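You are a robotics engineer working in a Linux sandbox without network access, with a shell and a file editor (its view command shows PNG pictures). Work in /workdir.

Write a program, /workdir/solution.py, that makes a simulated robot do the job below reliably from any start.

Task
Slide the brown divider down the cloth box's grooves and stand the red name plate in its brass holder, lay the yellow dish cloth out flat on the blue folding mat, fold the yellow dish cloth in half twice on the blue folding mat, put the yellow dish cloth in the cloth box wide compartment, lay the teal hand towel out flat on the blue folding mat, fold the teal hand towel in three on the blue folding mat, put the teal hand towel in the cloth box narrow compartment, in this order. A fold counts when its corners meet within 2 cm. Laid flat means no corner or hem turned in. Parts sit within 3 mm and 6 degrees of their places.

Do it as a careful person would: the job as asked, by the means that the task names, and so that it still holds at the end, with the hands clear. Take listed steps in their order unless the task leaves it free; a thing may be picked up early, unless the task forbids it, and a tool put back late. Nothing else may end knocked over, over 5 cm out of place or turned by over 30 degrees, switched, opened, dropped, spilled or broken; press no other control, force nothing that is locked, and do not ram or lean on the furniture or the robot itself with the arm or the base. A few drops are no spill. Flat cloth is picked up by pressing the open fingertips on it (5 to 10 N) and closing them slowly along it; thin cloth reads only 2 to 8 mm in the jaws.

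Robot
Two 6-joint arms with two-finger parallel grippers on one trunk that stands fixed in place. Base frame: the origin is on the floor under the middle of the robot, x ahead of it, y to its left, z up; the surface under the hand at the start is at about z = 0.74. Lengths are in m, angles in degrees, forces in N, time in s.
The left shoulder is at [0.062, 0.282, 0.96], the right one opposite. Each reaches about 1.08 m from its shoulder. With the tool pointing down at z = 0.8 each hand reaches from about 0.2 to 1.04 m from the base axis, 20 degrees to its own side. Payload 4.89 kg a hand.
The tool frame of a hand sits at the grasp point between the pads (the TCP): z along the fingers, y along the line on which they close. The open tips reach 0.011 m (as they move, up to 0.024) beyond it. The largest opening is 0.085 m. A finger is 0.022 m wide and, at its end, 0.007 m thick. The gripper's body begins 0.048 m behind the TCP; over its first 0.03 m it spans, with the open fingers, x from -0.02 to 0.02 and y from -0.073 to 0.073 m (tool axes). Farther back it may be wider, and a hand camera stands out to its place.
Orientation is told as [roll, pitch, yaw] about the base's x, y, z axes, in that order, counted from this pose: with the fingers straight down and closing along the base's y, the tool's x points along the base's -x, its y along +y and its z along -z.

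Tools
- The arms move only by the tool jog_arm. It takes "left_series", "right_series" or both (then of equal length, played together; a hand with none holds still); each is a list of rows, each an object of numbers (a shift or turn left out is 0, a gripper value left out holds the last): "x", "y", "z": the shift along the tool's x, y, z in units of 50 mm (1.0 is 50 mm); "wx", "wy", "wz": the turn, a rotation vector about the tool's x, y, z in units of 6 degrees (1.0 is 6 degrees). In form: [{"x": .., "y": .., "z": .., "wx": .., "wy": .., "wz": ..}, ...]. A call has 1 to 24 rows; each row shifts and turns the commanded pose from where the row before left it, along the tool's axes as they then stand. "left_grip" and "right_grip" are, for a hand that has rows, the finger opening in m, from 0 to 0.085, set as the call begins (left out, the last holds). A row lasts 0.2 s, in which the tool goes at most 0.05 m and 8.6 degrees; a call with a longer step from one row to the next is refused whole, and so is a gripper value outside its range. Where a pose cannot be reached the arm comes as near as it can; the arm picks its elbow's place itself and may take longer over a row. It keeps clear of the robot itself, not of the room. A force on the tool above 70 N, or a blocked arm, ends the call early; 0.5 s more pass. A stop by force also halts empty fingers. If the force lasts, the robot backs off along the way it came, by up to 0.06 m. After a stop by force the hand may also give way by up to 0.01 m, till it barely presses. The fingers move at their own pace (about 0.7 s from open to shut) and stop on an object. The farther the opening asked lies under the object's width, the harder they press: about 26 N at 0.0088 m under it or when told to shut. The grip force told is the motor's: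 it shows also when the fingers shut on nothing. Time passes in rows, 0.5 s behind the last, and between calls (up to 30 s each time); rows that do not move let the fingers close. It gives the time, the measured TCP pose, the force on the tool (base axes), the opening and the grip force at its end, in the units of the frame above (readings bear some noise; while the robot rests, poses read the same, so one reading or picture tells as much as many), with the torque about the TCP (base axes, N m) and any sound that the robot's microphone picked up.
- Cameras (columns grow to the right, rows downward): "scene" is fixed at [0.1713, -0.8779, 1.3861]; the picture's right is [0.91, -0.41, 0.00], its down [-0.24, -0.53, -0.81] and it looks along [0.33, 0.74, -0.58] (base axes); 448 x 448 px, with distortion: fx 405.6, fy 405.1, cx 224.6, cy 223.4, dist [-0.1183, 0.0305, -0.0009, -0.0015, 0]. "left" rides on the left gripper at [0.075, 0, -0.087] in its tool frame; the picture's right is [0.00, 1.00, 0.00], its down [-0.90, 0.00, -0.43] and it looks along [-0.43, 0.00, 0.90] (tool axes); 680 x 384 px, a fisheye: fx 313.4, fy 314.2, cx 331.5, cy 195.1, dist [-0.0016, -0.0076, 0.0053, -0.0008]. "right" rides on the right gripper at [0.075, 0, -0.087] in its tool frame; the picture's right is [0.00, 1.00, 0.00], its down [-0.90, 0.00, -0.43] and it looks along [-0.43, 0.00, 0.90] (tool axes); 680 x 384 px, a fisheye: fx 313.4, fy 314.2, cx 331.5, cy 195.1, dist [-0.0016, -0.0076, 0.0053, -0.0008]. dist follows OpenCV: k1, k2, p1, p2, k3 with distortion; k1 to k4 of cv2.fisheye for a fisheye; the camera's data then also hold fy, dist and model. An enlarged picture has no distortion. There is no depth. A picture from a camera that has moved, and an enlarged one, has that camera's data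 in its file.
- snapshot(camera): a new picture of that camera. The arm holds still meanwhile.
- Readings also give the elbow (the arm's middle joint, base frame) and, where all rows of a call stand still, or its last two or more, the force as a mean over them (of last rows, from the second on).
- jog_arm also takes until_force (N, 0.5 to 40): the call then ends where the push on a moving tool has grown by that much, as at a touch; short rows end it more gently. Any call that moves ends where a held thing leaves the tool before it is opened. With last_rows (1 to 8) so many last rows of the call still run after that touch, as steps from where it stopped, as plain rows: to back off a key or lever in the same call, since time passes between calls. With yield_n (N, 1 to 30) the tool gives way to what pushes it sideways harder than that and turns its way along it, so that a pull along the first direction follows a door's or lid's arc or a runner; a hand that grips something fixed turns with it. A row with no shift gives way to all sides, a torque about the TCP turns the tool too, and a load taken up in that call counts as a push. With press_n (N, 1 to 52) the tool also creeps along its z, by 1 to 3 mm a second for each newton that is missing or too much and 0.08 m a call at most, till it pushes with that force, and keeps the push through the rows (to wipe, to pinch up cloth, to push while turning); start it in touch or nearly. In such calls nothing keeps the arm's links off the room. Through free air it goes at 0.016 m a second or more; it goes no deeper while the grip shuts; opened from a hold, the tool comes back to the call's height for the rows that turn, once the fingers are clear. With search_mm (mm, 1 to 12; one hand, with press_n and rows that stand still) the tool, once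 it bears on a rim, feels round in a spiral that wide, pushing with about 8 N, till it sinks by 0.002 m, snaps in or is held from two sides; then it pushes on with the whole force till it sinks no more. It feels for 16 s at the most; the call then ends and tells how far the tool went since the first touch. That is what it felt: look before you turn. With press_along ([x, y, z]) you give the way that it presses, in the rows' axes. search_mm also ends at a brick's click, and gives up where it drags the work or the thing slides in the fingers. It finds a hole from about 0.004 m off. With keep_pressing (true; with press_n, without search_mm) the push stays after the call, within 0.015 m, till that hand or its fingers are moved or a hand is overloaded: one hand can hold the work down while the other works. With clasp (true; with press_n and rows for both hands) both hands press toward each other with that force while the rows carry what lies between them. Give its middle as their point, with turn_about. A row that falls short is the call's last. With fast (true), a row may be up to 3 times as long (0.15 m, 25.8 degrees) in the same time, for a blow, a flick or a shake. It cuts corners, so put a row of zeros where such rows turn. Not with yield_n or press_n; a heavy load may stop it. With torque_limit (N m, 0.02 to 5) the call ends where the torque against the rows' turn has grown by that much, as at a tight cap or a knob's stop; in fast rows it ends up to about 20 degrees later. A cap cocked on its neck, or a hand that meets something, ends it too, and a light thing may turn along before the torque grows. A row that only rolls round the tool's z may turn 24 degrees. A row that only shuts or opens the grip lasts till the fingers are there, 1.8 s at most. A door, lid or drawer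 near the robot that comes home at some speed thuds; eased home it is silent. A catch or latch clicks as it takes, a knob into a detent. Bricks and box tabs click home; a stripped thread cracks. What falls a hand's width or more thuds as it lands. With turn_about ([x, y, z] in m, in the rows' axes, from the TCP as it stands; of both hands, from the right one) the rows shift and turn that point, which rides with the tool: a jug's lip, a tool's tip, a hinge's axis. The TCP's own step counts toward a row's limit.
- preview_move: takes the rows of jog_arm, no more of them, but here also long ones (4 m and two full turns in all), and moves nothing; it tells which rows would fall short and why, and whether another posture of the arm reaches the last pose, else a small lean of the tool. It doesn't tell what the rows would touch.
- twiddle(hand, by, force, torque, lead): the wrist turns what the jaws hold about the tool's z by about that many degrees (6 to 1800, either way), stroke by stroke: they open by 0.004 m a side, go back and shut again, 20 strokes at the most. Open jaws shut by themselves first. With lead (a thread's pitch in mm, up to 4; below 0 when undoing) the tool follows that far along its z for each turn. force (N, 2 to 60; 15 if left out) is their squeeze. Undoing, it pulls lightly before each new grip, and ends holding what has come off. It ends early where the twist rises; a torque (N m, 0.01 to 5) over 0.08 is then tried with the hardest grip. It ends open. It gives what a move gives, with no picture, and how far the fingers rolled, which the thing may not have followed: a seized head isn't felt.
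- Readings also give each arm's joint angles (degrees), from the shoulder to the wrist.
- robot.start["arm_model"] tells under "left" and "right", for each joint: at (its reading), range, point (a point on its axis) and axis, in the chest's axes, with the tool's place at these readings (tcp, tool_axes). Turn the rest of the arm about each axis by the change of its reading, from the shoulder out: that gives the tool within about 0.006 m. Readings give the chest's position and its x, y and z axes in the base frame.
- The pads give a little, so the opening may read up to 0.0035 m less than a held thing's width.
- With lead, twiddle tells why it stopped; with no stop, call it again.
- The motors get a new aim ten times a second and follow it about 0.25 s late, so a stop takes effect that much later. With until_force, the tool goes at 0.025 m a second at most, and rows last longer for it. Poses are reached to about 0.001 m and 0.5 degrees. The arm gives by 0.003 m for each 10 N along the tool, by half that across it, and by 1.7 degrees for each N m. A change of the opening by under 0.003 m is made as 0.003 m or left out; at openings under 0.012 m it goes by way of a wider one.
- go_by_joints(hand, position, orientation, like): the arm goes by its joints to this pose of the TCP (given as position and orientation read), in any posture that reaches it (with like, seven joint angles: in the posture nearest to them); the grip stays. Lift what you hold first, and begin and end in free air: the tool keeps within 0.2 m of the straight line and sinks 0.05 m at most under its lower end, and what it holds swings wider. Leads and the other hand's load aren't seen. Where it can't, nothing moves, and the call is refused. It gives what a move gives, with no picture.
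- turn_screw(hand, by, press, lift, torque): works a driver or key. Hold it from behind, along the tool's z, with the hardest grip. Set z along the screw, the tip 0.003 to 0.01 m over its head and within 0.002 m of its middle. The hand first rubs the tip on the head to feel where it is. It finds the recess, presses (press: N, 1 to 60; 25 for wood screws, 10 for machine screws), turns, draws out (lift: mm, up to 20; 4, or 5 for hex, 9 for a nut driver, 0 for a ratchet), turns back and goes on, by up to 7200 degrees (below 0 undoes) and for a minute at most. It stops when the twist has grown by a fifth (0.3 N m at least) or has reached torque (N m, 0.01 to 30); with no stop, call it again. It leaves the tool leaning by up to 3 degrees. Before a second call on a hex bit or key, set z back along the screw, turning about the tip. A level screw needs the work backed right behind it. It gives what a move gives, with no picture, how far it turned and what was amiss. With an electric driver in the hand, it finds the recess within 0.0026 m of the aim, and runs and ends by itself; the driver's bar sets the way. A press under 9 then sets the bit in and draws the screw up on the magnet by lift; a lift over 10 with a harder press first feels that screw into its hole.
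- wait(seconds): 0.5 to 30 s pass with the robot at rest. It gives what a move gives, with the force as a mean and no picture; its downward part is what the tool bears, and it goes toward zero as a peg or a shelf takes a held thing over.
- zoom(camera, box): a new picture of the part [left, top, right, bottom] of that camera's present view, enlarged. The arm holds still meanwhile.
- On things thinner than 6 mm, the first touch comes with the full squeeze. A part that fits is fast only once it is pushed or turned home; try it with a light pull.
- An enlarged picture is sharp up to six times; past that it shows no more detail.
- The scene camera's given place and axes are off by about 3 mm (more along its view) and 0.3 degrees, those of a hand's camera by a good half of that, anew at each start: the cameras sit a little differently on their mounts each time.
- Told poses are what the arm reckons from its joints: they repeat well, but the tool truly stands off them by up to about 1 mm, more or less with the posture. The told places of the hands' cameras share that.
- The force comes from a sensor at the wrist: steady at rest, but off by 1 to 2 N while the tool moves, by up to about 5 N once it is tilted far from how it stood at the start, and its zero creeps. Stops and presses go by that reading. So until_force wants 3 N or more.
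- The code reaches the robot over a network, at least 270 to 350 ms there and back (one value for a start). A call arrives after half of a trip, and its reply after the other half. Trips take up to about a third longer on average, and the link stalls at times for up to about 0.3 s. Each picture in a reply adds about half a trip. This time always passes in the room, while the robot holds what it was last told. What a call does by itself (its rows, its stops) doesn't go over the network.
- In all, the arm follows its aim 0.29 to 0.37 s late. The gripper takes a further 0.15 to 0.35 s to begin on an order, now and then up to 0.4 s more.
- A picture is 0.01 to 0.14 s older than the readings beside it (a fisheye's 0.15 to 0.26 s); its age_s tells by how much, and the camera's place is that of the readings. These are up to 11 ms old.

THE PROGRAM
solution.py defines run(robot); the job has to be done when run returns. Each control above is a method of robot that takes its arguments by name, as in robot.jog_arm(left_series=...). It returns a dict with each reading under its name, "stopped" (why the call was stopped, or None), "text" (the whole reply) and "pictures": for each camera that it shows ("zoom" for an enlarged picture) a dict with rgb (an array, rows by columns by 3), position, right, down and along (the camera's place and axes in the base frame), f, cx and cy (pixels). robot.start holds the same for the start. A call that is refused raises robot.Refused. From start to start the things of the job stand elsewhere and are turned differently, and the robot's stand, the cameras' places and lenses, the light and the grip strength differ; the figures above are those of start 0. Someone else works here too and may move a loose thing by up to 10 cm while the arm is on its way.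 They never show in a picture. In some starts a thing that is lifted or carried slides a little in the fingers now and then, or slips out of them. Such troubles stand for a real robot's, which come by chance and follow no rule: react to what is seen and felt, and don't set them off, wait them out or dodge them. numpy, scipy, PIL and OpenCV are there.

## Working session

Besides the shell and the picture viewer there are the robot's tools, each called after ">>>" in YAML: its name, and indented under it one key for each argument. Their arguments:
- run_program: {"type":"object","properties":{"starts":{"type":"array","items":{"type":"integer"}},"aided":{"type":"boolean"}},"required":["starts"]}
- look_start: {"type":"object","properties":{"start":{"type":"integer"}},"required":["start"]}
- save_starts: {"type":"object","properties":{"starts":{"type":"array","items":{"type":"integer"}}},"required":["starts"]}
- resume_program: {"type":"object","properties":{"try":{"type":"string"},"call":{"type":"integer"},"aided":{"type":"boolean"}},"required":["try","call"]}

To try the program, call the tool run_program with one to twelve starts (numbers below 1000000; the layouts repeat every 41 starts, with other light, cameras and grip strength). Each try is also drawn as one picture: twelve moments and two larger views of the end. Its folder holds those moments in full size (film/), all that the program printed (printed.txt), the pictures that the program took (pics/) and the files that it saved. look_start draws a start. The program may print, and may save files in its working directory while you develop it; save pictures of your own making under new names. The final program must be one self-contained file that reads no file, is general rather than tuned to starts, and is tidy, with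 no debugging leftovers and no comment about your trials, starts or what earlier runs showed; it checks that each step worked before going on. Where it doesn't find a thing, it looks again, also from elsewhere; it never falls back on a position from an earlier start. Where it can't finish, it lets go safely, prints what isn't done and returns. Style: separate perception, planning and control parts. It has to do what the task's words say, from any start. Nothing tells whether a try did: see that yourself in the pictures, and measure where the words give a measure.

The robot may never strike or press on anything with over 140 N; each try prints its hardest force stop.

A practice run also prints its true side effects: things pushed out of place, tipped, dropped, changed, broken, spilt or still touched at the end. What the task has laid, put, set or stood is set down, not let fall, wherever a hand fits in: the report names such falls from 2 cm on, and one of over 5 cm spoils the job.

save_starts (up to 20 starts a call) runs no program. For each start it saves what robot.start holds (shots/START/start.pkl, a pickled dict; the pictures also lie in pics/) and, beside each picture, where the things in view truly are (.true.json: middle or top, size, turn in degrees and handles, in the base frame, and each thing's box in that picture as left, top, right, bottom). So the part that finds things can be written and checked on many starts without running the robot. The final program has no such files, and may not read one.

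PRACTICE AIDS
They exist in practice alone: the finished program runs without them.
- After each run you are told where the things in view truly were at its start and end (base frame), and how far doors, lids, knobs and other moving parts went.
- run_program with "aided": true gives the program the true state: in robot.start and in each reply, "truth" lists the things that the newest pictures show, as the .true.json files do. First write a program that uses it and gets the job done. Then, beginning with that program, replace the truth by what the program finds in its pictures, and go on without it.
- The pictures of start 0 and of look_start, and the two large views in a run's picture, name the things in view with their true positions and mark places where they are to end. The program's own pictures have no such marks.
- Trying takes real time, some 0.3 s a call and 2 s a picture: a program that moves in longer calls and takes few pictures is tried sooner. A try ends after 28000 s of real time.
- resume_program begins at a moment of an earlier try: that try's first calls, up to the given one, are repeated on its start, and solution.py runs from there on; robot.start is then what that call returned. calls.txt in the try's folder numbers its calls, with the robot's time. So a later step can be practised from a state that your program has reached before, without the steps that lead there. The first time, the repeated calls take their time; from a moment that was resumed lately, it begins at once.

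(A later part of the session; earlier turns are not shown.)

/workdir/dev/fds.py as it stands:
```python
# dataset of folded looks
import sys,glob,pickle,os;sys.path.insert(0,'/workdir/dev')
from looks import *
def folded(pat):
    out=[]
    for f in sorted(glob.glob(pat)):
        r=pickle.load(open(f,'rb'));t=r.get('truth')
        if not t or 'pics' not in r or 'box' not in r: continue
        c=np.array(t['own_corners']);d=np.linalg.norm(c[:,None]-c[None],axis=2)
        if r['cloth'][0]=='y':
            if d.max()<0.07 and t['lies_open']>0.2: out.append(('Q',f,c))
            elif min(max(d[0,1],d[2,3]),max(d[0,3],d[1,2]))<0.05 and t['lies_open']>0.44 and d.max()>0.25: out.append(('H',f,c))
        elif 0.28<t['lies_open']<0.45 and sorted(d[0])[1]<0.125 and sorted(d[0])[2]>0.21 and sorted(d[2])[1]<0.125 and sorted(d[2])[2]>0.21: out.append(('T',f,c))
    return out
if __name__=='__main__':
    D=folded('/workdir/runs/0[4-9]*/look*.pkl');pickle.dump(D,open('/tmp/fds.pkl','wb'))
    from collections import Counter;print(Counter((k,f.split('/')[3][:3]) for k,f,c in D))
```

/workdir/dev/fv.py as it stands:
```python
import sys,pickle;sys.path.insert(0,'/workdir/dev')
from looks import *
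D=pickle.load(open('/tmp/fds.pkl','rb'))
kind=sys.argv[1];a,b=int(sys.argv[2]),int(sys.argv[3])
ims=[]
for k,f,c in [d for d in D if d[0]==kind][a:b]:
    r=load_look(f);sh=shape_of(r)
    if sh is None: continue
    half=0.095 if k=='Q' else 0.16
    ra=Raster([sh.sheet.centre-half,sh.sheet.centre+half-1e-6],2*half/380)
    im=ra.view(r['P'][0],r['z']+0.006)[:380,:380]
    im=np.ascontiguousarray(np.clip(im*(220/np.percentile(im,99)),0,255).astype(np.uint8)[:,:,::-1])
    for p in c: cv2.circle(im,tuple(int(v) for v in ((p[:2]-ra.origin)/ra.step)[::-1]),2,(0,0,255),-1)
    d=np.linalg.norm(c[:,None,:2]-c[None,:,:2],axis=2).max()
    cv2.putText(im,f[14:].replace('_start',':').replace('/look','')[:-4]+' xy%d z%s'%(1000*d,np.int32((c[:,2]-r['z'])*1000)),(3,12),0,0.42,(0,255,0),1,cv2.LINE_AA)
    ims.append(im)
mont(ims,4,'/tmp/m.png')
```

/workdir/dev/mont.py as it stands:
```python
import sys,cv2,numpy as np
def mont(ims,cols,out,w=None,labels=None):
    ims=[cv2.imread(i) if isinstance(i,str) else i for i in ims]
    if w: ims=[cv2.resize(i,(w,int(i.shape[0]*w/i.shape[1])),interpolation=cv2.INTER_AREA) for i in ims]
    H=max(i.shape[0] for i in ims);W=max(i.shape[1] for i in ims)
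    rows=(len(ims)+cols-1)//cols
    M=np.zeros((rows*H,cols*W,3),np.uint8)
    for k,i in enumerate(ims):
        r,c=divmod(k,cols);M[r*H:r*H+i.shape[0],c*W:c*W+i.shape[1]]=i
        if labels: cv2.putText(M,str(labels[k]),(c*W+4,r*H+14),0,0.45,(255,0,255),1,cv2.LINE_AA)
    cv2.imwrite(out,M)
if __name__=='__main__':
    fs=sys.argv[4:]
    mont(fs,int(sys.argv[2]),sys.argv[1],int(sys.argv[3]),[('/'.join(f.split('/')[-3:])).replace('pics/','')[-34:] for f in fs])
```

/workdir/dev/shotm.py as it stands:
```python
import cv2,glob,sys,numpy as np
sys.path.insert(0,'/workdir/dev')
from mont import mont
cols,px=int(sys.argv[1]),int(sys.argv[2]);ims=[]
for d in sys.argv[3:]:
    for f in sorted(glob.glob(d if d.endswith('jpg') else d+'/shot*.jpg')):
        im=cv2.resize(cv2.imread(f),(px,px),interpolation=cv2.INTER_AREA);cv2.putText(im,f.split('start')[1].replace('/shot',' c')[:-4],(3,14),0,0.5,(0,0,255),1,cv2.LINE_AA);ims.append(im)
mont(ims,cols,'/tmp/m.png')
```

>>> run_program:
  starts: [0,17,48,63,3,1,16,21,42,22,9,7]
  aided: true

```text
start 0: the program ran to its end; ended at 176 s after 101 calls; force stops 0; side effects: none; picture: runs/074_start0/film.png
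truly, at the start (base frame, m): brown divider middle [0.751, -0.1, 0.768], turned -98.0 degrees; red name plate middle [0.81, -0.108, 0.781], turned -98.0 degrees; yellow dish cloth middle [0.49, 0.266, 0.76], its own corners [[0.451, 0.293, 0.741], [0.48, 0.198, 0.747], [0.558, 0.242, 0.741], [0.505, 0.369, 0.741]], 23% lying open; blue folding mat top [0.52, -0.03, 0.742], turned -90.0 degrees; cloth box wide compartment top [0.587, -0.38, 0.746], turned -90.0 degrees; teal hand towel middle [0.691, 0.291, 0.754], its own corners [[0.685, 0.426, 0.741], [0.767, 0.296, 0.741], [0.752, 0.17, 0.747], [0.609, 0.3, 0.741]], 43% lying open; cloth box narrow compartment top [0.433, -0.38, 0.746], turned -90.0 degrees; cloth box middle [0.535, -0.38, 0.758], turned -90.0 degrees; slotted rest middle [0.781, -0.104, 0.749], turned -98.0 degrees
truly, at the end (base frame, m): brown divider middle [0.751, -0.1, 0.768], turned -98.0 degrees; red name plate middle [0.81, -0.108, 0.781], turned -98.0 degrees; yellow dish cloth middle [0.51, -0.052, 0.743], its own corners [[0.643, -0.203, 0.743], [0.661, 0.084, 0.744], [0.374, 0.099, 0.747], [0.361, -0.182, 0.744]], 100% lying open; blue folding mat top [0.52, -0.03, 0.742], turned -90.0 degrees; cloth box wide compartment top [0.587, -0.38, 0.746], turned -90.0 degrees; teal hand towel middle [0.691, 0.291, 0.754], its own corners [[0.685, 0.426, 0.741], [0.767, 0.296, 0.741], [0.752, 0.17, 0.747], [0.609, 0.3, 0.741]], 43% lying open; cloth box narrow compartment top [0.433, -0.38, 0.746], turned -90.0 degrees
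~^^^^^^^^^^^^^^^^^^^^^^
TypeError: _ll2() got an unexpected keyword argument 'one_handed'

start 17: the program ran to its end; ended at 341 s after 164 calls; force stops 0; side effects: none; picture: runs/074_start17/film.png
truly, at the start (base frame, m): brown divider middle [0.89, -0.248, 0.768], turned -91.0 degrees; red name plate middle [0.95, -0.248, 0.781], turned -91.0 degrees; yellow dish cloth middle [0.609, 0.177, 0.758], its own corners [[0.587, 0.185, 0.741], [0.597, 0.119, 0.741], [0.644, 0.171, 0.741], [0.604, 0.275, 0.742]], 25% lying open; blue folding mat top [0.67, -0.13, 0.742], turned -90.0 degrees; cloth box wide compartment top [0.737, -0.48, 0.746], turned -90.0 degrees; teal hand towel middle [0.86, 0.166, 0.755], its own corners [[0.894, 0.255, 0.765], [0.931, 0.177, 0.741], [0.938, 0.064, 0.741], [0.764, 0.152, 0.741]], 38% lying open; cloth box narrow compartment top [0.583, -0.48, 0.746], turned -90.0 degrees; cloth box middle [0.685, -0.48, 0.758], turned -90.0 degrees
truly, at the end (base frame, m): brown divider middle [0.89, -0.248, 0.768], turned -91.0 degrees; red name plate middle [0.95, -0.248, 0.781], turned -91.0 degrees; yellow dish cloth middle [0.741, -0.505, 0.751], its own corners [[0.813, -0.44, 0.747], [0.805, -0.428, 0.752], [0.808, -0.446, 0.755], [0.804, -0.435, 0.748]], 27% lying open; blue folding mat top [0.67, -0.13, 0.742], turned -90.0 degrees; cloth box wide compartment top [0.738, -0.48, 0.746], turned -90.0 degrees; teal hand towel middle [0.86, 0.166, 0.755], its own corners [[0.894, 0.255, 0.765], [0.931, 0.177, 0.741], [0.938, 0.064, 0.741], [0.764, 0.152, 0.741]], 38% lying open; cloth box narrow compartment top [0.584, -0.48, 0.746], turned -90.0 degrees; cloth box middle [0.685, -0.48, 0.758],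 turned -90.0 degrees; slotted rest middle [0.92, -0.248, 0.749], turned -91.0 degrees
truly, parts that move: number thirty-four staff locker door turns from 0 (shut) to 92 (open) degrees: 0 at the start, 0 to 0 on the way, 0 at the end
DONE

start 48: the program ran to its end; ended at 344 s after 183 calls; force stops 0; side effects: none; picture: runs/074_start48/film.png
truly, at the start (base frame, m): brown divider middle [0.764, -0.137, 0.768], turned -82.0 degrees; red name plate middle [0.823, -0.129, 0.781], turned -82.0 degrees; yellow dish cloth middle [0.465, 0.197, 0.76], its own corners [[0.442, 0.217, 0.741], [0.45, 0.134, 0.741], [0.519, 0.186, 0.741], [0.449, 0.303, 0.741]], 25% lying open; blue folding mat top [0.52, -0.08, 0.742], turned -90.0 degrees; cloth box wide compartment top [0.587, -0.43, 0.746], turned -90.0 degrees; teal hand towel middle [0.685, 0.207, 0.754], its own corners [[0.764, 0.254, 0.779], [0.758, 0.172, 0.741], [0.714, 0.081, 0.743], [0.553, 0.208, 0.741]], 45% lying open; cloth box narrow compartment top [0.433, -0.43, 0.746], turned -90.0 degrees; cloth box middle [0.535, -0.43, 0.758], turned -90.0 degrees; slotted rest middle [0.794, -0.133, 0.749], turned -82.0 degrees
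truly, at the end (base frame, m): brown divider middle [0.764, -0.137, 0.768], turned -82.0 degrees; red name plate middle [0.823, -0.129, 0.781], turned -82.0 degrees; yellow dish cloth middle [0.588, -0.449, 0.75], its own corners [[0.65, -0.385, 0.764], [0.648, -0.382, 0.747], [0.652, -0.379, 0.749], [0.663, -0.386, 0.762]], 26% lying open; blue folding mat top [0.52, -0.08, 0.742], turned -90.0 degrees; cloth box wide compartment top [0.588, -0.43, 0.746], turned -90.0 degrees; teal hand towel middle [0.685, 0.207, 0.754], its own corners [[0.764, 0.254, 0.779], [0.758, 0.172, 0.741], [0.714, 0.081, 0.743], [0.553, 0.208, 0.741]], 45% lying open; cloth box narrow compartment top [0.434, -0.43, 0.746], turned -90.0 degrees; cloth box middle [0.535, -0.43, 0.758], turned -90.0 degrees; slotted rest middle [0.794, -0.133, 0.749], turned -82.0 degrees
truly, parts that move: number thirty-four staff locker door turns from 0 (shut) to 92 (open) degrees: 0 at the start, 0 to 0 on the way, 0 at the end
FAILED

start 63: the program ran to its end; ended at 325 s after 168 calls; force stops 0; side effects: none; picture: runs/074_start63/film.png
truly, at the start (base frame, m): brown divider middle [0.738, -0.037, 0.768], turned -93.0 degrees; red name plate middle [0.798, -0.039, 0.781], turned -93.0 degrees; yellow dish cloth middle [0.486, 0.346, 0.758], its own corners [[0.46, 0.336, 0.741], [0.485, 0.278, 0.744], [0.562, 0.336, 0.741], [0.442, 0.438, 0.745]], 27% lying open; blue folding mat top [0.52, -0.03, 0.742], turned -90.0 degrees; cloth box wide compartment top [0.587, -0.38, 0.746], turned -90.0 degrees; teal hand towel middle [0.693, 0.253, 0.752], its own corners [[0.65, 0.385, 0.741], [0.769, 0.288, 0.741], [0.795, 0.16, 0.747], [0.593, 0.2, 0.741]],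 48% lying open; cloth box narrow compartment top [0.433, -0.38, 0.746], turned -90.0 degrees; slotted rest middle [0.768, -0.038, 0.749], turned -93.0 degrees; cloth box middle [0.535, -0.38, 0.758], turned -90.0 degrees
truly, at the end (base frame, m): brown divider middle [0.738, -0.037, 0.768], turned -93.0 degrees; red name plate middle [0.798, -0.039, 0.781], turned -93.0 degrees; yellow dish cloth middle [0.586, -0.398, 0.75], its own corners [[0.647, -0.325, 0.751], [0.65, -0.323, 0.752], [0.651, -0.326, 0.761], [0.644, -0.327, 0.749]], 26% lying open; blue folding mat top [0.52, -0.03, 0.742], turned -90.0 degrees; cloth box wide compartment top [0.588, -0.38, 0.746], turned -90.0 degrees; teal hand towel middle [0.693, 0.253, 0.752], its own corners [[0.65, 0.385, 0.741], [0.769, 0.288, 0.741], [0.795, 0.16, 0.747], [0.593, 0.2, 0.741]], 48% lying open; cloth box narrow compartment top [0.434, -0.38, 0.746], turned -90.0 degrees; cloth box middle [0.535, -0.38, 0.758], turned -90.0 degrees; slotted rest middle [0.768, -0.038, 0.749], turned -93.0 degrees
truly, parts that move: broom cupboard door turns from 0 (shut) to 108 (open) degrees: 0 at the start, 0 to 0 on the way, 0 at the end; number thirty-four staff locker door turns from 0 (shut) to 92 (open) degrees: 0 at the start, 0 to 0 on the way, 0 at the end
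DONE

start 3: the program ran to its end; ended at 444 s after 210 calls; force stops 0; side effects: none; picture: runs/074_start3/film.png
truly, at the start (base frame, m): brown divider middle [0.828, -0.113, 0.768], turned -93.0 degrees; red name plate middle [0.888, -0.116, 0.781], turned -93.0 degrees; yellow dish cloth middle [0.572, 0.214, 0.756], its own corners [[0.544, 0.204, 0.741], [0.568, 0.14, 0.741], [0.624, 0.221, 0.741], [0.513, 0.308, 0.741]], 29% lying open; blue folding mat top [0.62, -0.13, 0.742], turned -90.0 degrees; cloth box wide compartment top [0.687, -0.48, 0.746], turned -90.0 degrees; teal hand towel middle [0.795, 0.177, 0.755], its own corners [[0.855, 0.257, 0.754], [0.864, 0.179, 0.741], [0.845, 0.062, 0.747], [0.692, 0.166, 0.741]], 36% lying open; cloth box narrow compartment top [0.533, -0.48, 0.746], turned -90.0 degrees; cloth box middle [0.635, -0.48, 0.758], turned -90.0 degrees; slotted rest middle [0.858, -0.114, 0.749], turned -93.0 degrees
truly, at the end (base frame, m): brown divider middle [0.828, -0.112, 0.768], turned -92.0 degrees; red name plate middle [0.888, -0.116, 0.781], turned -93.0 degrees; yellow dish cloth middle [0.671, -0.487, 0.767], its own corners [[0.615, -0.493, 0.747], [0.629, -0.488, 0.747], [0.629, -0.476, 0.747], [0.637, -0.443, 0.747]], 17% lying open; blue folding mat top [0.62, -0.13, 0.742], turned -90.0 degrees; cloth box wide compartment top [0.687, -0.48, 0.746], turned -90.0 degrees; teal hand towel middle [0.795, 0.177, 0.755], its own corners [[0.855, 0.257, 0.754], [0.864, 0.179, 0.741], [0.845, 0.062, 0.747], [0.692, 0.166, 0.741]], 36% lying open; cloth box narrow compartment top [0.533, -0.48, 0.746], turned -90.0 degrees; cloth box middle [0.635, -0.48, 0.758], turned -90.0 degrees
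truly, parts that move: broom cupboard door turns from 0 (shut) to 108 (open) degrees: 0 at the start, 0 to 0 on the way, 0 at the end; number thirty-four staff locker door turns from 0 (shut) to 92 (open) degrees: 0 at the start, 0 to 0 on the way, 0 at the end
FAILED

start 1: the program ran to its end; ended at 411 s after 206 calls; force stops 0; side effects: none; picture: runs/074_start1/film.png
truly, at the start (base frame, m): brown divider middle [0.774, -0.19, 0.768], turned -85.0 degrees; red name plate middle [0.833, -0.185, 0.781], turned -85.0 degrees; yellow dish cloth middle [0.484, 0.157, 0.757], its own corners [[0.466, 0.166, 0.741], [0.444, 0.1, 0.743], [0.569, 0.157, 0.741], [0.481, 0.259, 0.741]], 23% lying open; blue folding mat top [0.52, -0.13, 0.742], turned -90.0 degrees; cloth box wide compartment top [0.587, -0.48, 0.746], turned -90.0 degrees; teal hand towel middle [0.7, 0.173, 0.756], its own corners [[0.721, 0.269, 0.759], [0.763, 0.196, 0.741], [0.786, 0.088, 0.741], [0.601, 0.127, 0.742]], 38% lying open; cloth box narrow compartment top [0.433, -0.48, 0.746], turned -90.0 degrees; cloth box middle [0.535, -0.48, 0.758], turned -90.0 degrees; slotted rest middle [0.804, -0.187, 0.749], turned -85.0 degrees
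truly, at the end (base frame, m): brown divider middle [0.774, -0.19, 0.768], turned -85.0 degrees; red name plate middle [0.833, -0.185, 0.781], turned -85.0 degrees; yellow dish cloth middle [0.484, 0.157, 0.757], its own corners [[0.466, 0.166, 0.741], [0.444, 0.1, 0.743], [0.569, 0.157, 0.741], [0.481, 0.259, 0.741]], 23% lying open; blue folding mat top [0.52, -0.13, 0.742], turned -90.0 degrees; cloth box wide compartment top [0.587, -0.48, 0.746], turned -90.0 degrees; teal hand towel middle [0.433, -0.48, 0.751], its own corners [[0.456, -0.355, 0.756], [0.458, -0.594, 0.769], [0.407, -0.607, 0.748], [0.386, -0.363, 0.751]], 36% lying open; cloth box narrow compartment top [0.433, -0.48, 0.746], turned -90.0 degrees; cloth box middle [0.535, -0.48, 0.758], turned -90.0 degrees
truly, parts that move: broom cupboard door turns from 0 (shut) to 108 (open) degrees: 0 at the start, 0 to 0 on the way, 0 at the end
DONE

start 16: the program ran to its end; ended at 198 s after 102 calls; force stops 0; side effects: none; picture: runs/074_start16/film.png
truly, at the start (base frame, m): brown divider middle [0.796, -0.121, 0.768], turned -85.0 degrees; red name plate middle [0.856, -0.115, 0.781], turned -85.0 degrees; yellow dish cloth middle [0.479, 0.261, 0.76], its own corners [[0.456, 0.268, 0.741], [0.475, 0.191, 0.744], [0.548, 0.264, 0.741], [0.439, 0.358, 0.741]], 25% lying open; blue folding mat top [0.57, -0.03, 0.742], turned -90.0 degrees; cloth box wide compartment top [0.637, -0.38, 0.746], turned -90.0 degrees; teal hand towel middle [0.75, 0.245, 0.751], its own corners [[0.802, 0.373, 0.741], [0.844, 0.238, 0.741], [0.794, 0.113, 0.741], [0.612, 0.24, 0.741]], 54% lying open; cloth box narrow compartment top [0.483, -0.38, 0.746], turned -90.0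 degrees; cloth box middle [0.585, -0.38, 0.758], turned -90.0 degrees; slotted rest middle [0.826, -0.118, 0.749], turned -85.0 degrees
truly, at the end (base frame, m): brown divider middle [0.796, -0.121, 0.768], turned -85.0 degrees; red name plate middle [0.856, -0.115, 0.781], turned -85.0 degrees; yellow dish cloth middle [0.479, 0.261, 0.76], its own corners [[0.456, 0.268, 0.741], [0.475, 0.191, 0.744], [0.548, 0.264, 0.741], [0.439, 0.358, 0.741]], 25% lying open; blue folding mat top [0.57, -0.03, 0.742], turned -90.0 degrees; cloth box wide compartment top [0.638, -0.38, 0.746], turned -90.0 degrees; teal hand towel middle [0.486, -0.375, 0.749], its own corners [[0.526, -0.254, 0.756], [0.463, -0.251, 0.747], [0.448, -0.497, 0.747], [0.516, -0.495, 0.76]], 37% lying open; cloth box narrow compartment top [0.484, -0.38, 0.746], turned -90.0 degrees; cloth box middle [0.585, -0.38, 0.758], turned -90.0 degrees; slotted rest middle [0.826, -0.118, 0.749], turned -85.0 degrees
DONE

start 21: the program ran to its end; ended at 339 s after 170 calls; force stops 0; side effects: none; picture: runs/074_start21/film.png
truly, at the start (base frame, m): brown divider middle [0.78, -0.033, 0.768], turned -90.0 degrees; red name plate middle [0.84, -0.033, 0.781], turned -90.0 degrees; yellow dish cloth middle [0.522, 0.34, 0.757], its own corners [[0.492, 0.355, 0.741], [0.485, 0.281, 0.741], [0.568, 0.328, 0.741], [0.506, 0.43, 0.741]], 29% lying open; blue folding mat top [0.57, -0.03, 0.742], turned -90.0 degrees; cloth box wide compartment top [0.637, -0.38, 0.746], turned -90.0 degrees; teal hand towel middle [0.748, 0.253, 0.753], its own corners [[0.824, 0.313, 0.769], [0.819, 0.217, 0.741], [0.785, 0.134, 0.758], [0.616, 0.248, 0.741]], 46% lying open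; cloth box narrow compartment top [0.483, -0.38, 0.746], turned -90.0 degrees; cloth box middle [0.585, -0.38, 0.758], turned -90.0 degrees; slotted rest middle [0.81, -0.033, 0.749], turned -90.0 degrees
truly, at the end (base frame, m): brown divider middle [0.78, -0.033, 0.768], turned -90.0 degrees; red name plate middle [0.84, -0.033, 0.781], turned -90.0 degrees; yellow dish cloth middle [0.522, 0.34, 0.757], its own corners [[0.492, 0.355, 0.741], [0.485, 0.281, 0.741], [0.568, 0.328, 0.741], [0.506, 0.43, 0.741]], 29% lying open; blue folding mat top [0.57, -0.03, 0.742], turned -90.0 degrees; cloth box wide compartment top [0.637, -0.38, 0.746], turned -90.0 degrees; teal hand towel middle [0.479, -0.379, 0.753], its own corners [[0.461, -0.261, 0.751], [0.514, -0.494, 0.76], [0.461, -0.504, 0.747], [0.434, -0.259, 0.747]], 36% lying open; cloth box narrow compartment top [0.483, -0.38, 0.746], turned -90.0 degrees; cloth box middle [0.585, -0.38, 0.758], turned -90.0 degrees
DONE

start 42: the program ran to its end; ended at 262 s after 131 calls; force stops 0; side effects: none; picture: runs/074_start42/film.png
truly, at the start (base frame, m): brown divider middle [0.774, -0.19, 0.768], turned -85.0 degrees; red name plate middle [0.834, -0.185, 0.781], turned -85.0 degrees; yellow dish cloth middle [0.484, 0.157, 0.757], its own corners [[0.466, 0.166, 0.741], [0.444, 0.1, 0.743], [0.569, 0.158, 0.741], [0.481, 0.259, 0.741]], 23% lying open; blue folding mat top [0.52, -0.13, 0.742], turned -90.0 degrees; cloth box wide compartment top [0.588, -0.48, 0.746], turned -90.0 degrees; teal hand towel middle [0.7, 0.173, 0.756], its own corners [[0.721, 0.269, 0.759], [0.763, 0.197, 0.741], [0.786, 0.088, 0.741], [0.601, 0.127, 0.742]], 38% lying open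; cloth box narrow compartment top [0.434, -0.48, 0.746], turned -90.0 degrees; cloth box middle [0.535, -0.48, 0.758], turned -90.0 degrees; slotted rest middle [0.804, -0.187, 0.749], turned -85.0 degrees
truly, at the end (base frame, m): brown divider middle [0.774, -0.19, 0.768], turned -85.0 degrees; red name plate middle [0.834, -0.185, 0.781], turned -85.0 degrees; yellow dish cloth middle [0.484, 0.157, 0.757], its own corners [[0.466, 0.166, 0.741], [0.444, 0.1, 0.743], [0.569, 0.158, 0.741], [0.481, 0.259, 0.741]], 23% lying open; blue folding mat top [0.52, -0.13, 0.742], turned -90.0 degrees; cloth box wide compartment top [0.588, -0.48, 0.746], turned -90.0 degrees; teal hand towel middle [0.426, -0.482, 0.757], its own corners [[0.397, -0.364, 0.768], [0.39, -0.599, 0.758], [0.473, -0.595, 0.762], [0.461, -0.356, 0.752]], 33% lying open; cloth box narrow compartment top [0.434, -0.48, 0.746], turned -90.0 degrees; cloth box middle [0.535, -0.48, 0.758], turned -90.0 degrees
truly, parts that move: broom cupboard door turns from 0 (shut) to 108 (open) degrees: 0 at the start, 0 to 0 on the way, 0 at the end
FAILED

start 22: the program ran to its end; ended at 343 s after 189 calls; force stops 0; side effects: none; picture: runs/074_start22/film.png
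truly, at the start (base frame, m): brown divider middle [0.738, -0.037, 0.768], turned -93.0 degrees; red name plate middle [0.798, -0.039, 0.781], turned -93.0 degrees; yellow dish cloth middle [0.486, 0.346, 0.758], its own corners [[0.46, 0.336, 0.741], [0.485, 0.278, 0.744], [0.562, 0.336, 0.741], [0.442, 0.438, 0.745]], 27% lying open; blue folding mat top [0.52, -0.03, 0.742], turned -90.0 degrees; cloth box wide compartment top [0.587, -0.38, 0.746], turned -90.0 degrees; teal hand towel middle [0.693, 0.253, 0.752], its own corners [[0.65, 0.385, 0.741], [0.769, 0.288, 0.741], [0.795, 0.16, 0.747], [0.593, 0.2, 0.741]], 48% lying open; cloth box narrow compartment top [0.433, -0.38, 0.746], turned -90.0 degrees; cloth box middle [0.535, -0.38, 0.758], turned -90.0 degrees
truly, at the end (base frame, m): brown divider middle [0.738, -0.037, 0.768], turned -93.0 degrees; red name plate middle [0.798, -0.039, 0.781], turned -93.0 degrees; yellow dish cloth middle [0.486, 0.346, 0.758], its own corners [[0.46, 0.336, 0.741], [0.485, 0.278, 0.744], [0.562, 0.336, 0.741], [0.442, 0.438, 0.745]], 27% lying open; blue folding mat top [0.52, -0.03, 0.742], turned -90.0 degrees; cloth box wide compartment top [0.587, -0.38, 0.746], turned -90.0 degrees; teal hand towel middle [0.431, -0.377, 0.75], its own corners [[0.471, -0.254, 0.757], [0.462, -0.499, 0.761], [0.407, -0.503, 0.747], [0.383, -0.259, 0.747]], 35% lying open; cloth box narrow compartment top [0.433, -0.38, 0.746], turned -90.0 degrees; cloth box middle [0.535, -0.38, 0.758], turned -90.0 degrees
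DONE

start 9: the program ran to its end; ended at 339 s after 155 calls; force stops 0; side effects: none; picture: runs/074_start9/film.png
truly, at the start (base frame, m): brown divider middle [0.821, 0.02, 0.768], turned -111.0 degrees; red name plate middle [0.877, -0.001, 0.781], turned -111.0 degrees; yellow dish cloth middle [0.506, 0.377, 0.757], its own corners [[0.476, 0.396, 0.741], [0.47, 0.305, 0.742], [0.559, 0.352, 0.741], [0.497, 0.486, 0.741]], 25% lying open; blue folding mat top [0.57, 0.07, 0.742], turned -90.0 degrees; cloth box wide compartment top [0.637, -0.28, 0.746], turned -90.0 degrees; teal hand towel middle [0.691, 0.378, 0.751], its own corners [[0.706, 0.512, 0.741], [0.777, 0.406, 0.741], [0.765, 0.269, 0.747], [0.593, 0.314, 0.743]], 46% lying open; cloth box narrow compartment top [0.483, -0.28, 0.746], turned -90.0 degrees; cloth box middle [0.585, -0.28, 0.758], turned -90.0 degrees; slotted rest middle [0.849, 0.009, 0.749], turned -111.0 degrees
truly, at the end (base frame, m): brown divider middle [0.821, 0.02, 0.768], turned -111.0 degrees; red name plate middle [0.877, -0.001, 0.781], turned -111.0 degrees; yellow dish cloth middle [0.506, 0.377, 0.757], its own corners [[0.476, 0.396, 0.741], [0.47, 0.305, 0.742], [0.559, 0.353, 0.741], [0.497, 0.486, 0.741]], 25% lying open; blue folding mat top [0.57, 0.07, 0.742], turned -90.0 degrees; cloth box wide compartment top [0.637, -0.281, 0.746], turned -90.0 degrees; teal hand towel middle [0.503, 0.08, 0.747], its own corners [[0.447, -0.056, 0.759], [0.629, -0.011, 0.753], [0.578, 0.226, 0.743], [0.465, 0.171, 0.743]], 77% lying open; cloth box narrow compartment top [0.483, -0.281, 0.746], turned -90.0 degrees; cloth box middle [0.585, -0.281, 0.758], turned -90.0 degrees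; slotted rest middle [0.849, 0.009, 0.749], turned -111.0 degrees
FAILED

start 7: the program ran to its end; ended at 346 s after 169 calls; force stops 0; side effects: none; picture: runs/074_start7/film.png
truly, at the start (base frame, m): brown divider middle [0.764, -0.137, 0.768], turned -82.0 degrees; red name plate middle [0.823, -0.129, 0.781], turned -82.0 degrees; yellow dish cloth middle [0.465, 0.197, 0.76], its own corners [[0.442, 0.217, 0.741], [0.45, 0.134, 0.741], [0.519, 0.186, 0.741], [0.449, 0.303, 0.741]], 25% lying open; blue folding mat top [0.52, -0.08, 0.742], turned -90.0 degrees; cloth box wide compartment top [0.587, -0.43, 0.746], turned -90.0 degrees; teal hand towel middle [0.685, 0.207, 0.754], its own corners [[0.764, 0.254, 0.779], [0.758, 0.172, 0.741], [0.714, 0.081, 0.743], [0.553, 0.208, 0.741]], 45% lying open; cloth box narrow compartment top [0.433, -0.43, 0.746], turned -90.0 degrees; cloth box middle [0.535, -0.43, 0.758], turned -90.0 degrees; slotted rest middle [0.794, -0.133, 0.749], turned -82.0 degrees
truly, at the end (base frame, m): brown divider middle [0.764, -0.137, 0.768], turned -82.0 degrees; red name plate middle [0.823, -0.129, 0.781], turned -82.0 degrees; yellow dish cloth middle [0.465, 0.197, 0.76], its own corners [[0.442, 0.217, 0.741], [0.45, 0.134, 0.741], [0.519, 0.186, 0.741], [0.449, 0.303, 0.741]], 25% lying open; blue folding mat top [0.52, -0.08, 0.742], turned -90.0 degrees; cloth box wide compartment top [0.587, -0.43, 0.746], turned -90.0 degrees; teal hand towel middle [0.53, -0.087, 0.743], its own corners [[0.647, -0.217, 0.743], [0.409, -0.198, 0.743], [0.415, 0.042, 0.743], [0.658, 0.026, 0.745]], 100% lying open; cloth box narrow compartment top [0.433, -0.43, 0.746], turned -90.0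 degrees; slotted rest middle [0.794, -0.133, 0.749], turned -82.0 degrees; cloth box middle [0.535, -0.43, 0.758], turned -90.0 degrees
FAILED
```

```bash
cd /workdir; python3 dev/sumlog.py -a runs/074*; python3 dev/fds.py > /dev/null; python3 dev/fv.py T 23 39; cp /tmp/m.png /tmp/m1.png; python3 dev/shotm.py 6 260 runs/074_start{1,16,21,42,22,7,17,48,63,3}
```

```text
== runs/074_start0
   Done: fold mode Y
   0 y c23 0.202 [137 132 101 158] sd 15.0  top 55 l1.9 l1.1
   1 y c49 0.463 [250 166 106 297] sd 10.0  top 49 l4.1/r0.0 r8.5 l1.5/r1.9
   2 y c85 1.017 [287 289 287 283] sd 3.0  top 13 FLIP !NOPATH
   3 y c93 1.011 [285 288 287 282] sd 3.0  top 13 FLIP !NOPATH
   4 y c101 1.013 [285 289 287 282] sd 3.0  top 13 
   Traceback (most recent call last):
   TypeError: _ll2() got an unexpected keyword argument 'one_handed'
== runs/074_start1
   Done: fold mode T2
   0 t c23 0.347 [159 227 30 214] sd 22.0  top 44 l2.4/r6.1 l2.9/r2.9
   1 t c51 0.798 [215 245 206 208] sd 7.0  top 28 l4.0/r2.9 l1.6/r1.9
   2 t c78 0.993 [239 243 249 248] sd 3.0  top 15 s r1.9
   3 t c94 1.002 [246 243 247 248] sd 4.0  top 13 l3.5/r3.2 l1.6/r0.0
   4 t c121 1.009 [242 248 250 246] sd 2.0  top 13 F3 l1.9/r2.4
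   5 t c140 0.354 [81 245 93 248] sd 3.0  top 24 FIX
   6 t c153 0.369 [87 247 93 250] sd 3.0  top 21 STOW l0.0/r4.0 !PINCH
   7 t c175 0.348 [87 237 88 249] sd 6.0  top 27 l3.2/r2.9
   8 t c205 0.332 [78 247 87 249] sd 7.0  top 27 
== runs/074_start16
   Done: fold mode T1
   0 t c23 0.518 [303 10 220 254] sd 39.0  top 39 l2.9/r2.4 l1.6/r1.6
   1 t c51 1.013 [247 247 246 246] sd 2.0  top 10 F3 l2.9/r2.9
   2 t c70 0.366 [94 244 86 245] sd 3.0  top 15 STOW l7.2/r7.9
   3 t c101 0.348 [81 243 91 247] sd 4.0  top 22 
== runs/074_start17
   Done: fold mode Y
   0 y c23 0.230 [130 152 132 142] sd 15.0  top 54 l2.9/r2.9 l1.6/r2.9
   1 y c51 0.742 [281 212 285 210] sd 11.0  top 33 l3.9/r2.9 l1.6/r1.6
   2 y c78 1.012 [286 285 286 285] sd 1.0  top 10 FLIP l3.1/r2.3 l1.6/r1.6
   3 y c104 0.499 [282 139 288 143] sd 2.0 H 7/4 top 13 FLIP l3.6 l2.3
   4 y c132 0.246 [139 143 146 138] sd 2.0 Q 22(xy 22) top 26 STOW r6.5
   5 y c163 0.240 [136 145 145 133] sd 3.0 Q 18(xy 18) top 29 
== runs/074_start21
   Done: fold mode T1
   0 t c23 0.433 [174 185 112 190] sd 33.0  top 39 l2.7/r3.2 l2.0/r3.5
   1 t c52 0.973 [239 235 247 247] sd 5.0  top 16 s r0.0
   2 t c67 0.970 [239 236 247 246] sd 4.0  top 16 l2.7/r2.7 l1.5/r1.5
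   3 t c95 1.013 [247 247 248 245] sd 1.0  top 8 F3 l2.0/r2.7
   4 t c114 0.375 [91 249 91 244] sd 2.0  top 12 STOW l0.0/r2.5 !PINCH
   5 t c139 0.371 [92 247 88 248] sd 2.0  top 16 l2.5/r4.7
   6 t c169 0.329 [66 243 92 241] sd 5.0  top 39 
== runs/074_start22
   Done: fold mode T2
   0 t c23 0.473 [212 265 9 224] sd 14.0  top 39 l4.0/r2.8 l2.0/r1.6
   1 t c51 0.910 [222 236 234 247] sd 19.0  top 28 s l1.6
   2 t c67 0.957 [224 245 246 246] sd 8.0  top 16 s r0.0
   3 t c82 0.967 [231 245 244 247] sd 10.0  top 16 l2.8/r4.0 l1.6/r1.6
   4 t c110 1.006 [247 248 247 243] sd 4.0  top 24 s l1.6
   5 t c126 1.005 [243 248 246 246] sd 1.0  top 11 F3 l2.0/r2.0
   6 t c145 0.373 [90 245 92 248] sd 1.0  top 11 FIX
   7 t c158 0.376 [90 247 92 247] sd 1.0  top 11 STOW l3.6/r4.4
   8 t c188 0.325 [72 242 87 246] sd 7.0  top 20 
== runs/074_start3
   Done: fold mode Y
   0 y c23 0.256 [143 170 140 152] sd 39.0  top 46 l2.8/r3.6 l6.7/r3.1
   1 y c52 0.828 [281 252 265 267] sd 56.0  top 32 l2.5/r2.5 l2.8/r1.7
   2 y c79 0.821 [283 300 190 268] sd 9.0  top 24 l3.1/r2.8 l1.7/r1.7
   3 y c107 0.996 [284 281 283 287] sd 4.0  top 16 s l1.7
   4 y c123 0.999 [283 283 284 286] sd 3.0  top 12 FLIP l2.5/r2.8 l1.7/r1.7
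   5 y c149 0.507 [285 141 289 145] sd 2.0 H 8/5 top 15 FLIP l3.6 l2.5
   6 y c177 0.239 [141 141 138 138] sd 5.0 Q 26(xy 18) top 28 STOW r10.1
   7 y c209 0.141 [121 96 135 83] sd 9.0 Q 54(xy 54) top 56 
== runs/074_start42
   Done: fold mode T1
   0 t c23 0.353 [150 234 52 208] sd 34.0  top 44 l2.9/r3.1 l2.4/r2.4
   1 t c51 0.796 [199 249 240 197] sd 9.0  top 30 l2.9/r2.9 l1.7/r1.7
   2 t c79 1.004 [245 242 247 248] sd 2.0  top 12 F3 l1.9/r4.3
   3 t c98 0.300 [63 239 83 251] sd 3.0  top 24 STOW l2.9/r2.9
   4 t c130 0.307 [92 236 63 241] sd 3.0  top 44 
== runs/074_start48
   Done: fold mode Y
   0 y c23 0.225 [124 161 123 142] sd 21.0  top 58 l2.7 l1.1
   1 y c49 0.618 [308 266 155 169] sd 19.0  top 38 l1.5/r2.3 !LOST
   2 y c69 0.570 [272 232 196 163] sd 24.0  top 37 l2.3/r2.3 l1.5/r1.5
   3 y c97 0.999 [286 282 283 284] sd 3.0  top 13 FLIP l2.7/r4.6 l1.5/r2.7
   4 y c123 0.481 [289 128 287 146] sd 7.0 H 15/11 top 25 FLIP l5.3 l2.3
   5 y c150 0.252 [137 143 141 153] sd 3.0 Q 21(xy 18) top 24 STOW r6.1
   6 y c182 0.253 [142 139 160 139] sd 4.0 Q 21(xy 15) top 24 
== runs/074_start63
   Done: fold mode Y
   0 y c23 0.241 [156 159 118 136] sd 22.0  top 58 l2.4/r3.2 l1.6/r3.2
   1 y c53 0.808 [275 221 291 243] sd 13.0  top 37 l2.4/r3.6 l1.6/r1.6
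   2 y c82 1.010 [285 287 285 283] sd 2.0  top 10 FLIP l2.4/r4.8 l1.6/r1.6
   3 y c108 0.508 [286 144 287 143] sd 1.0 H 10/6 top 13 FLIP l4.8 l2.4
   4 y c136 0.251 [142 143 140 145] sd 2.0 Q 16(xy 6) top 18 STOW r6.4
   5 y c167 0.241 [137 139 146 139] sd 2.0 Q 13(xy 7) top 22 
== runs/074_start7
   Done: fold mode T2
   0 t c23 0.426 [168 173 121 184] sd 29.0  top 39 l4.5/r2.9 l2.9/r0.0
   1 t c51 0.352 [159 247 33 184] sd 8.0  top 35 l2.9/r2.9 l1.6/r4.5
   2 t c81 0.732 [203 167 254 227] sd 8.0  top 36 l2.9/r3.5 l1.6/r1.9
   3 t c109 1.005 [242 248 250 246] sd 6.0  top 12 s r1.9
   4 t c125 0.998 [246 247 245 243] sd 6.0  top 13 l3.2/r2.9 l3.5/r1.6
   5 t c153 0.991 [247 246 239 249] sd 5.0  top 12 s r1.6
   6 t c169 1.010 [249 244 243 249] sd 2.0  top 12 
== runs/074_start9
   Done: fold mode T3
   0 t c23 0.434 [178 236 46 218] sd 24.0  top 38 l1.8/r3.8 l0.0/r3.2
   1 t c50 0.425 [162 79 261 199] sd 10.0  top 35 l2.8/r1.8 !LOST
   2 t c72 0.339 [125 127 139 242] sd 9.0  top 42 r3.2 r1.8
   3 t c99 0.368 [112 226 108 228] sd 13.0  top 34 l4.6/r4.9 l9.1/r3.2
   4 t c127 0.381 [119 222 108 189] sd 17.0  top 35 l3.8/r9.5 l6.3/r3.5
   5 t c155 0.757 [202 248 174 243] sd 7.0  top 27 
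```

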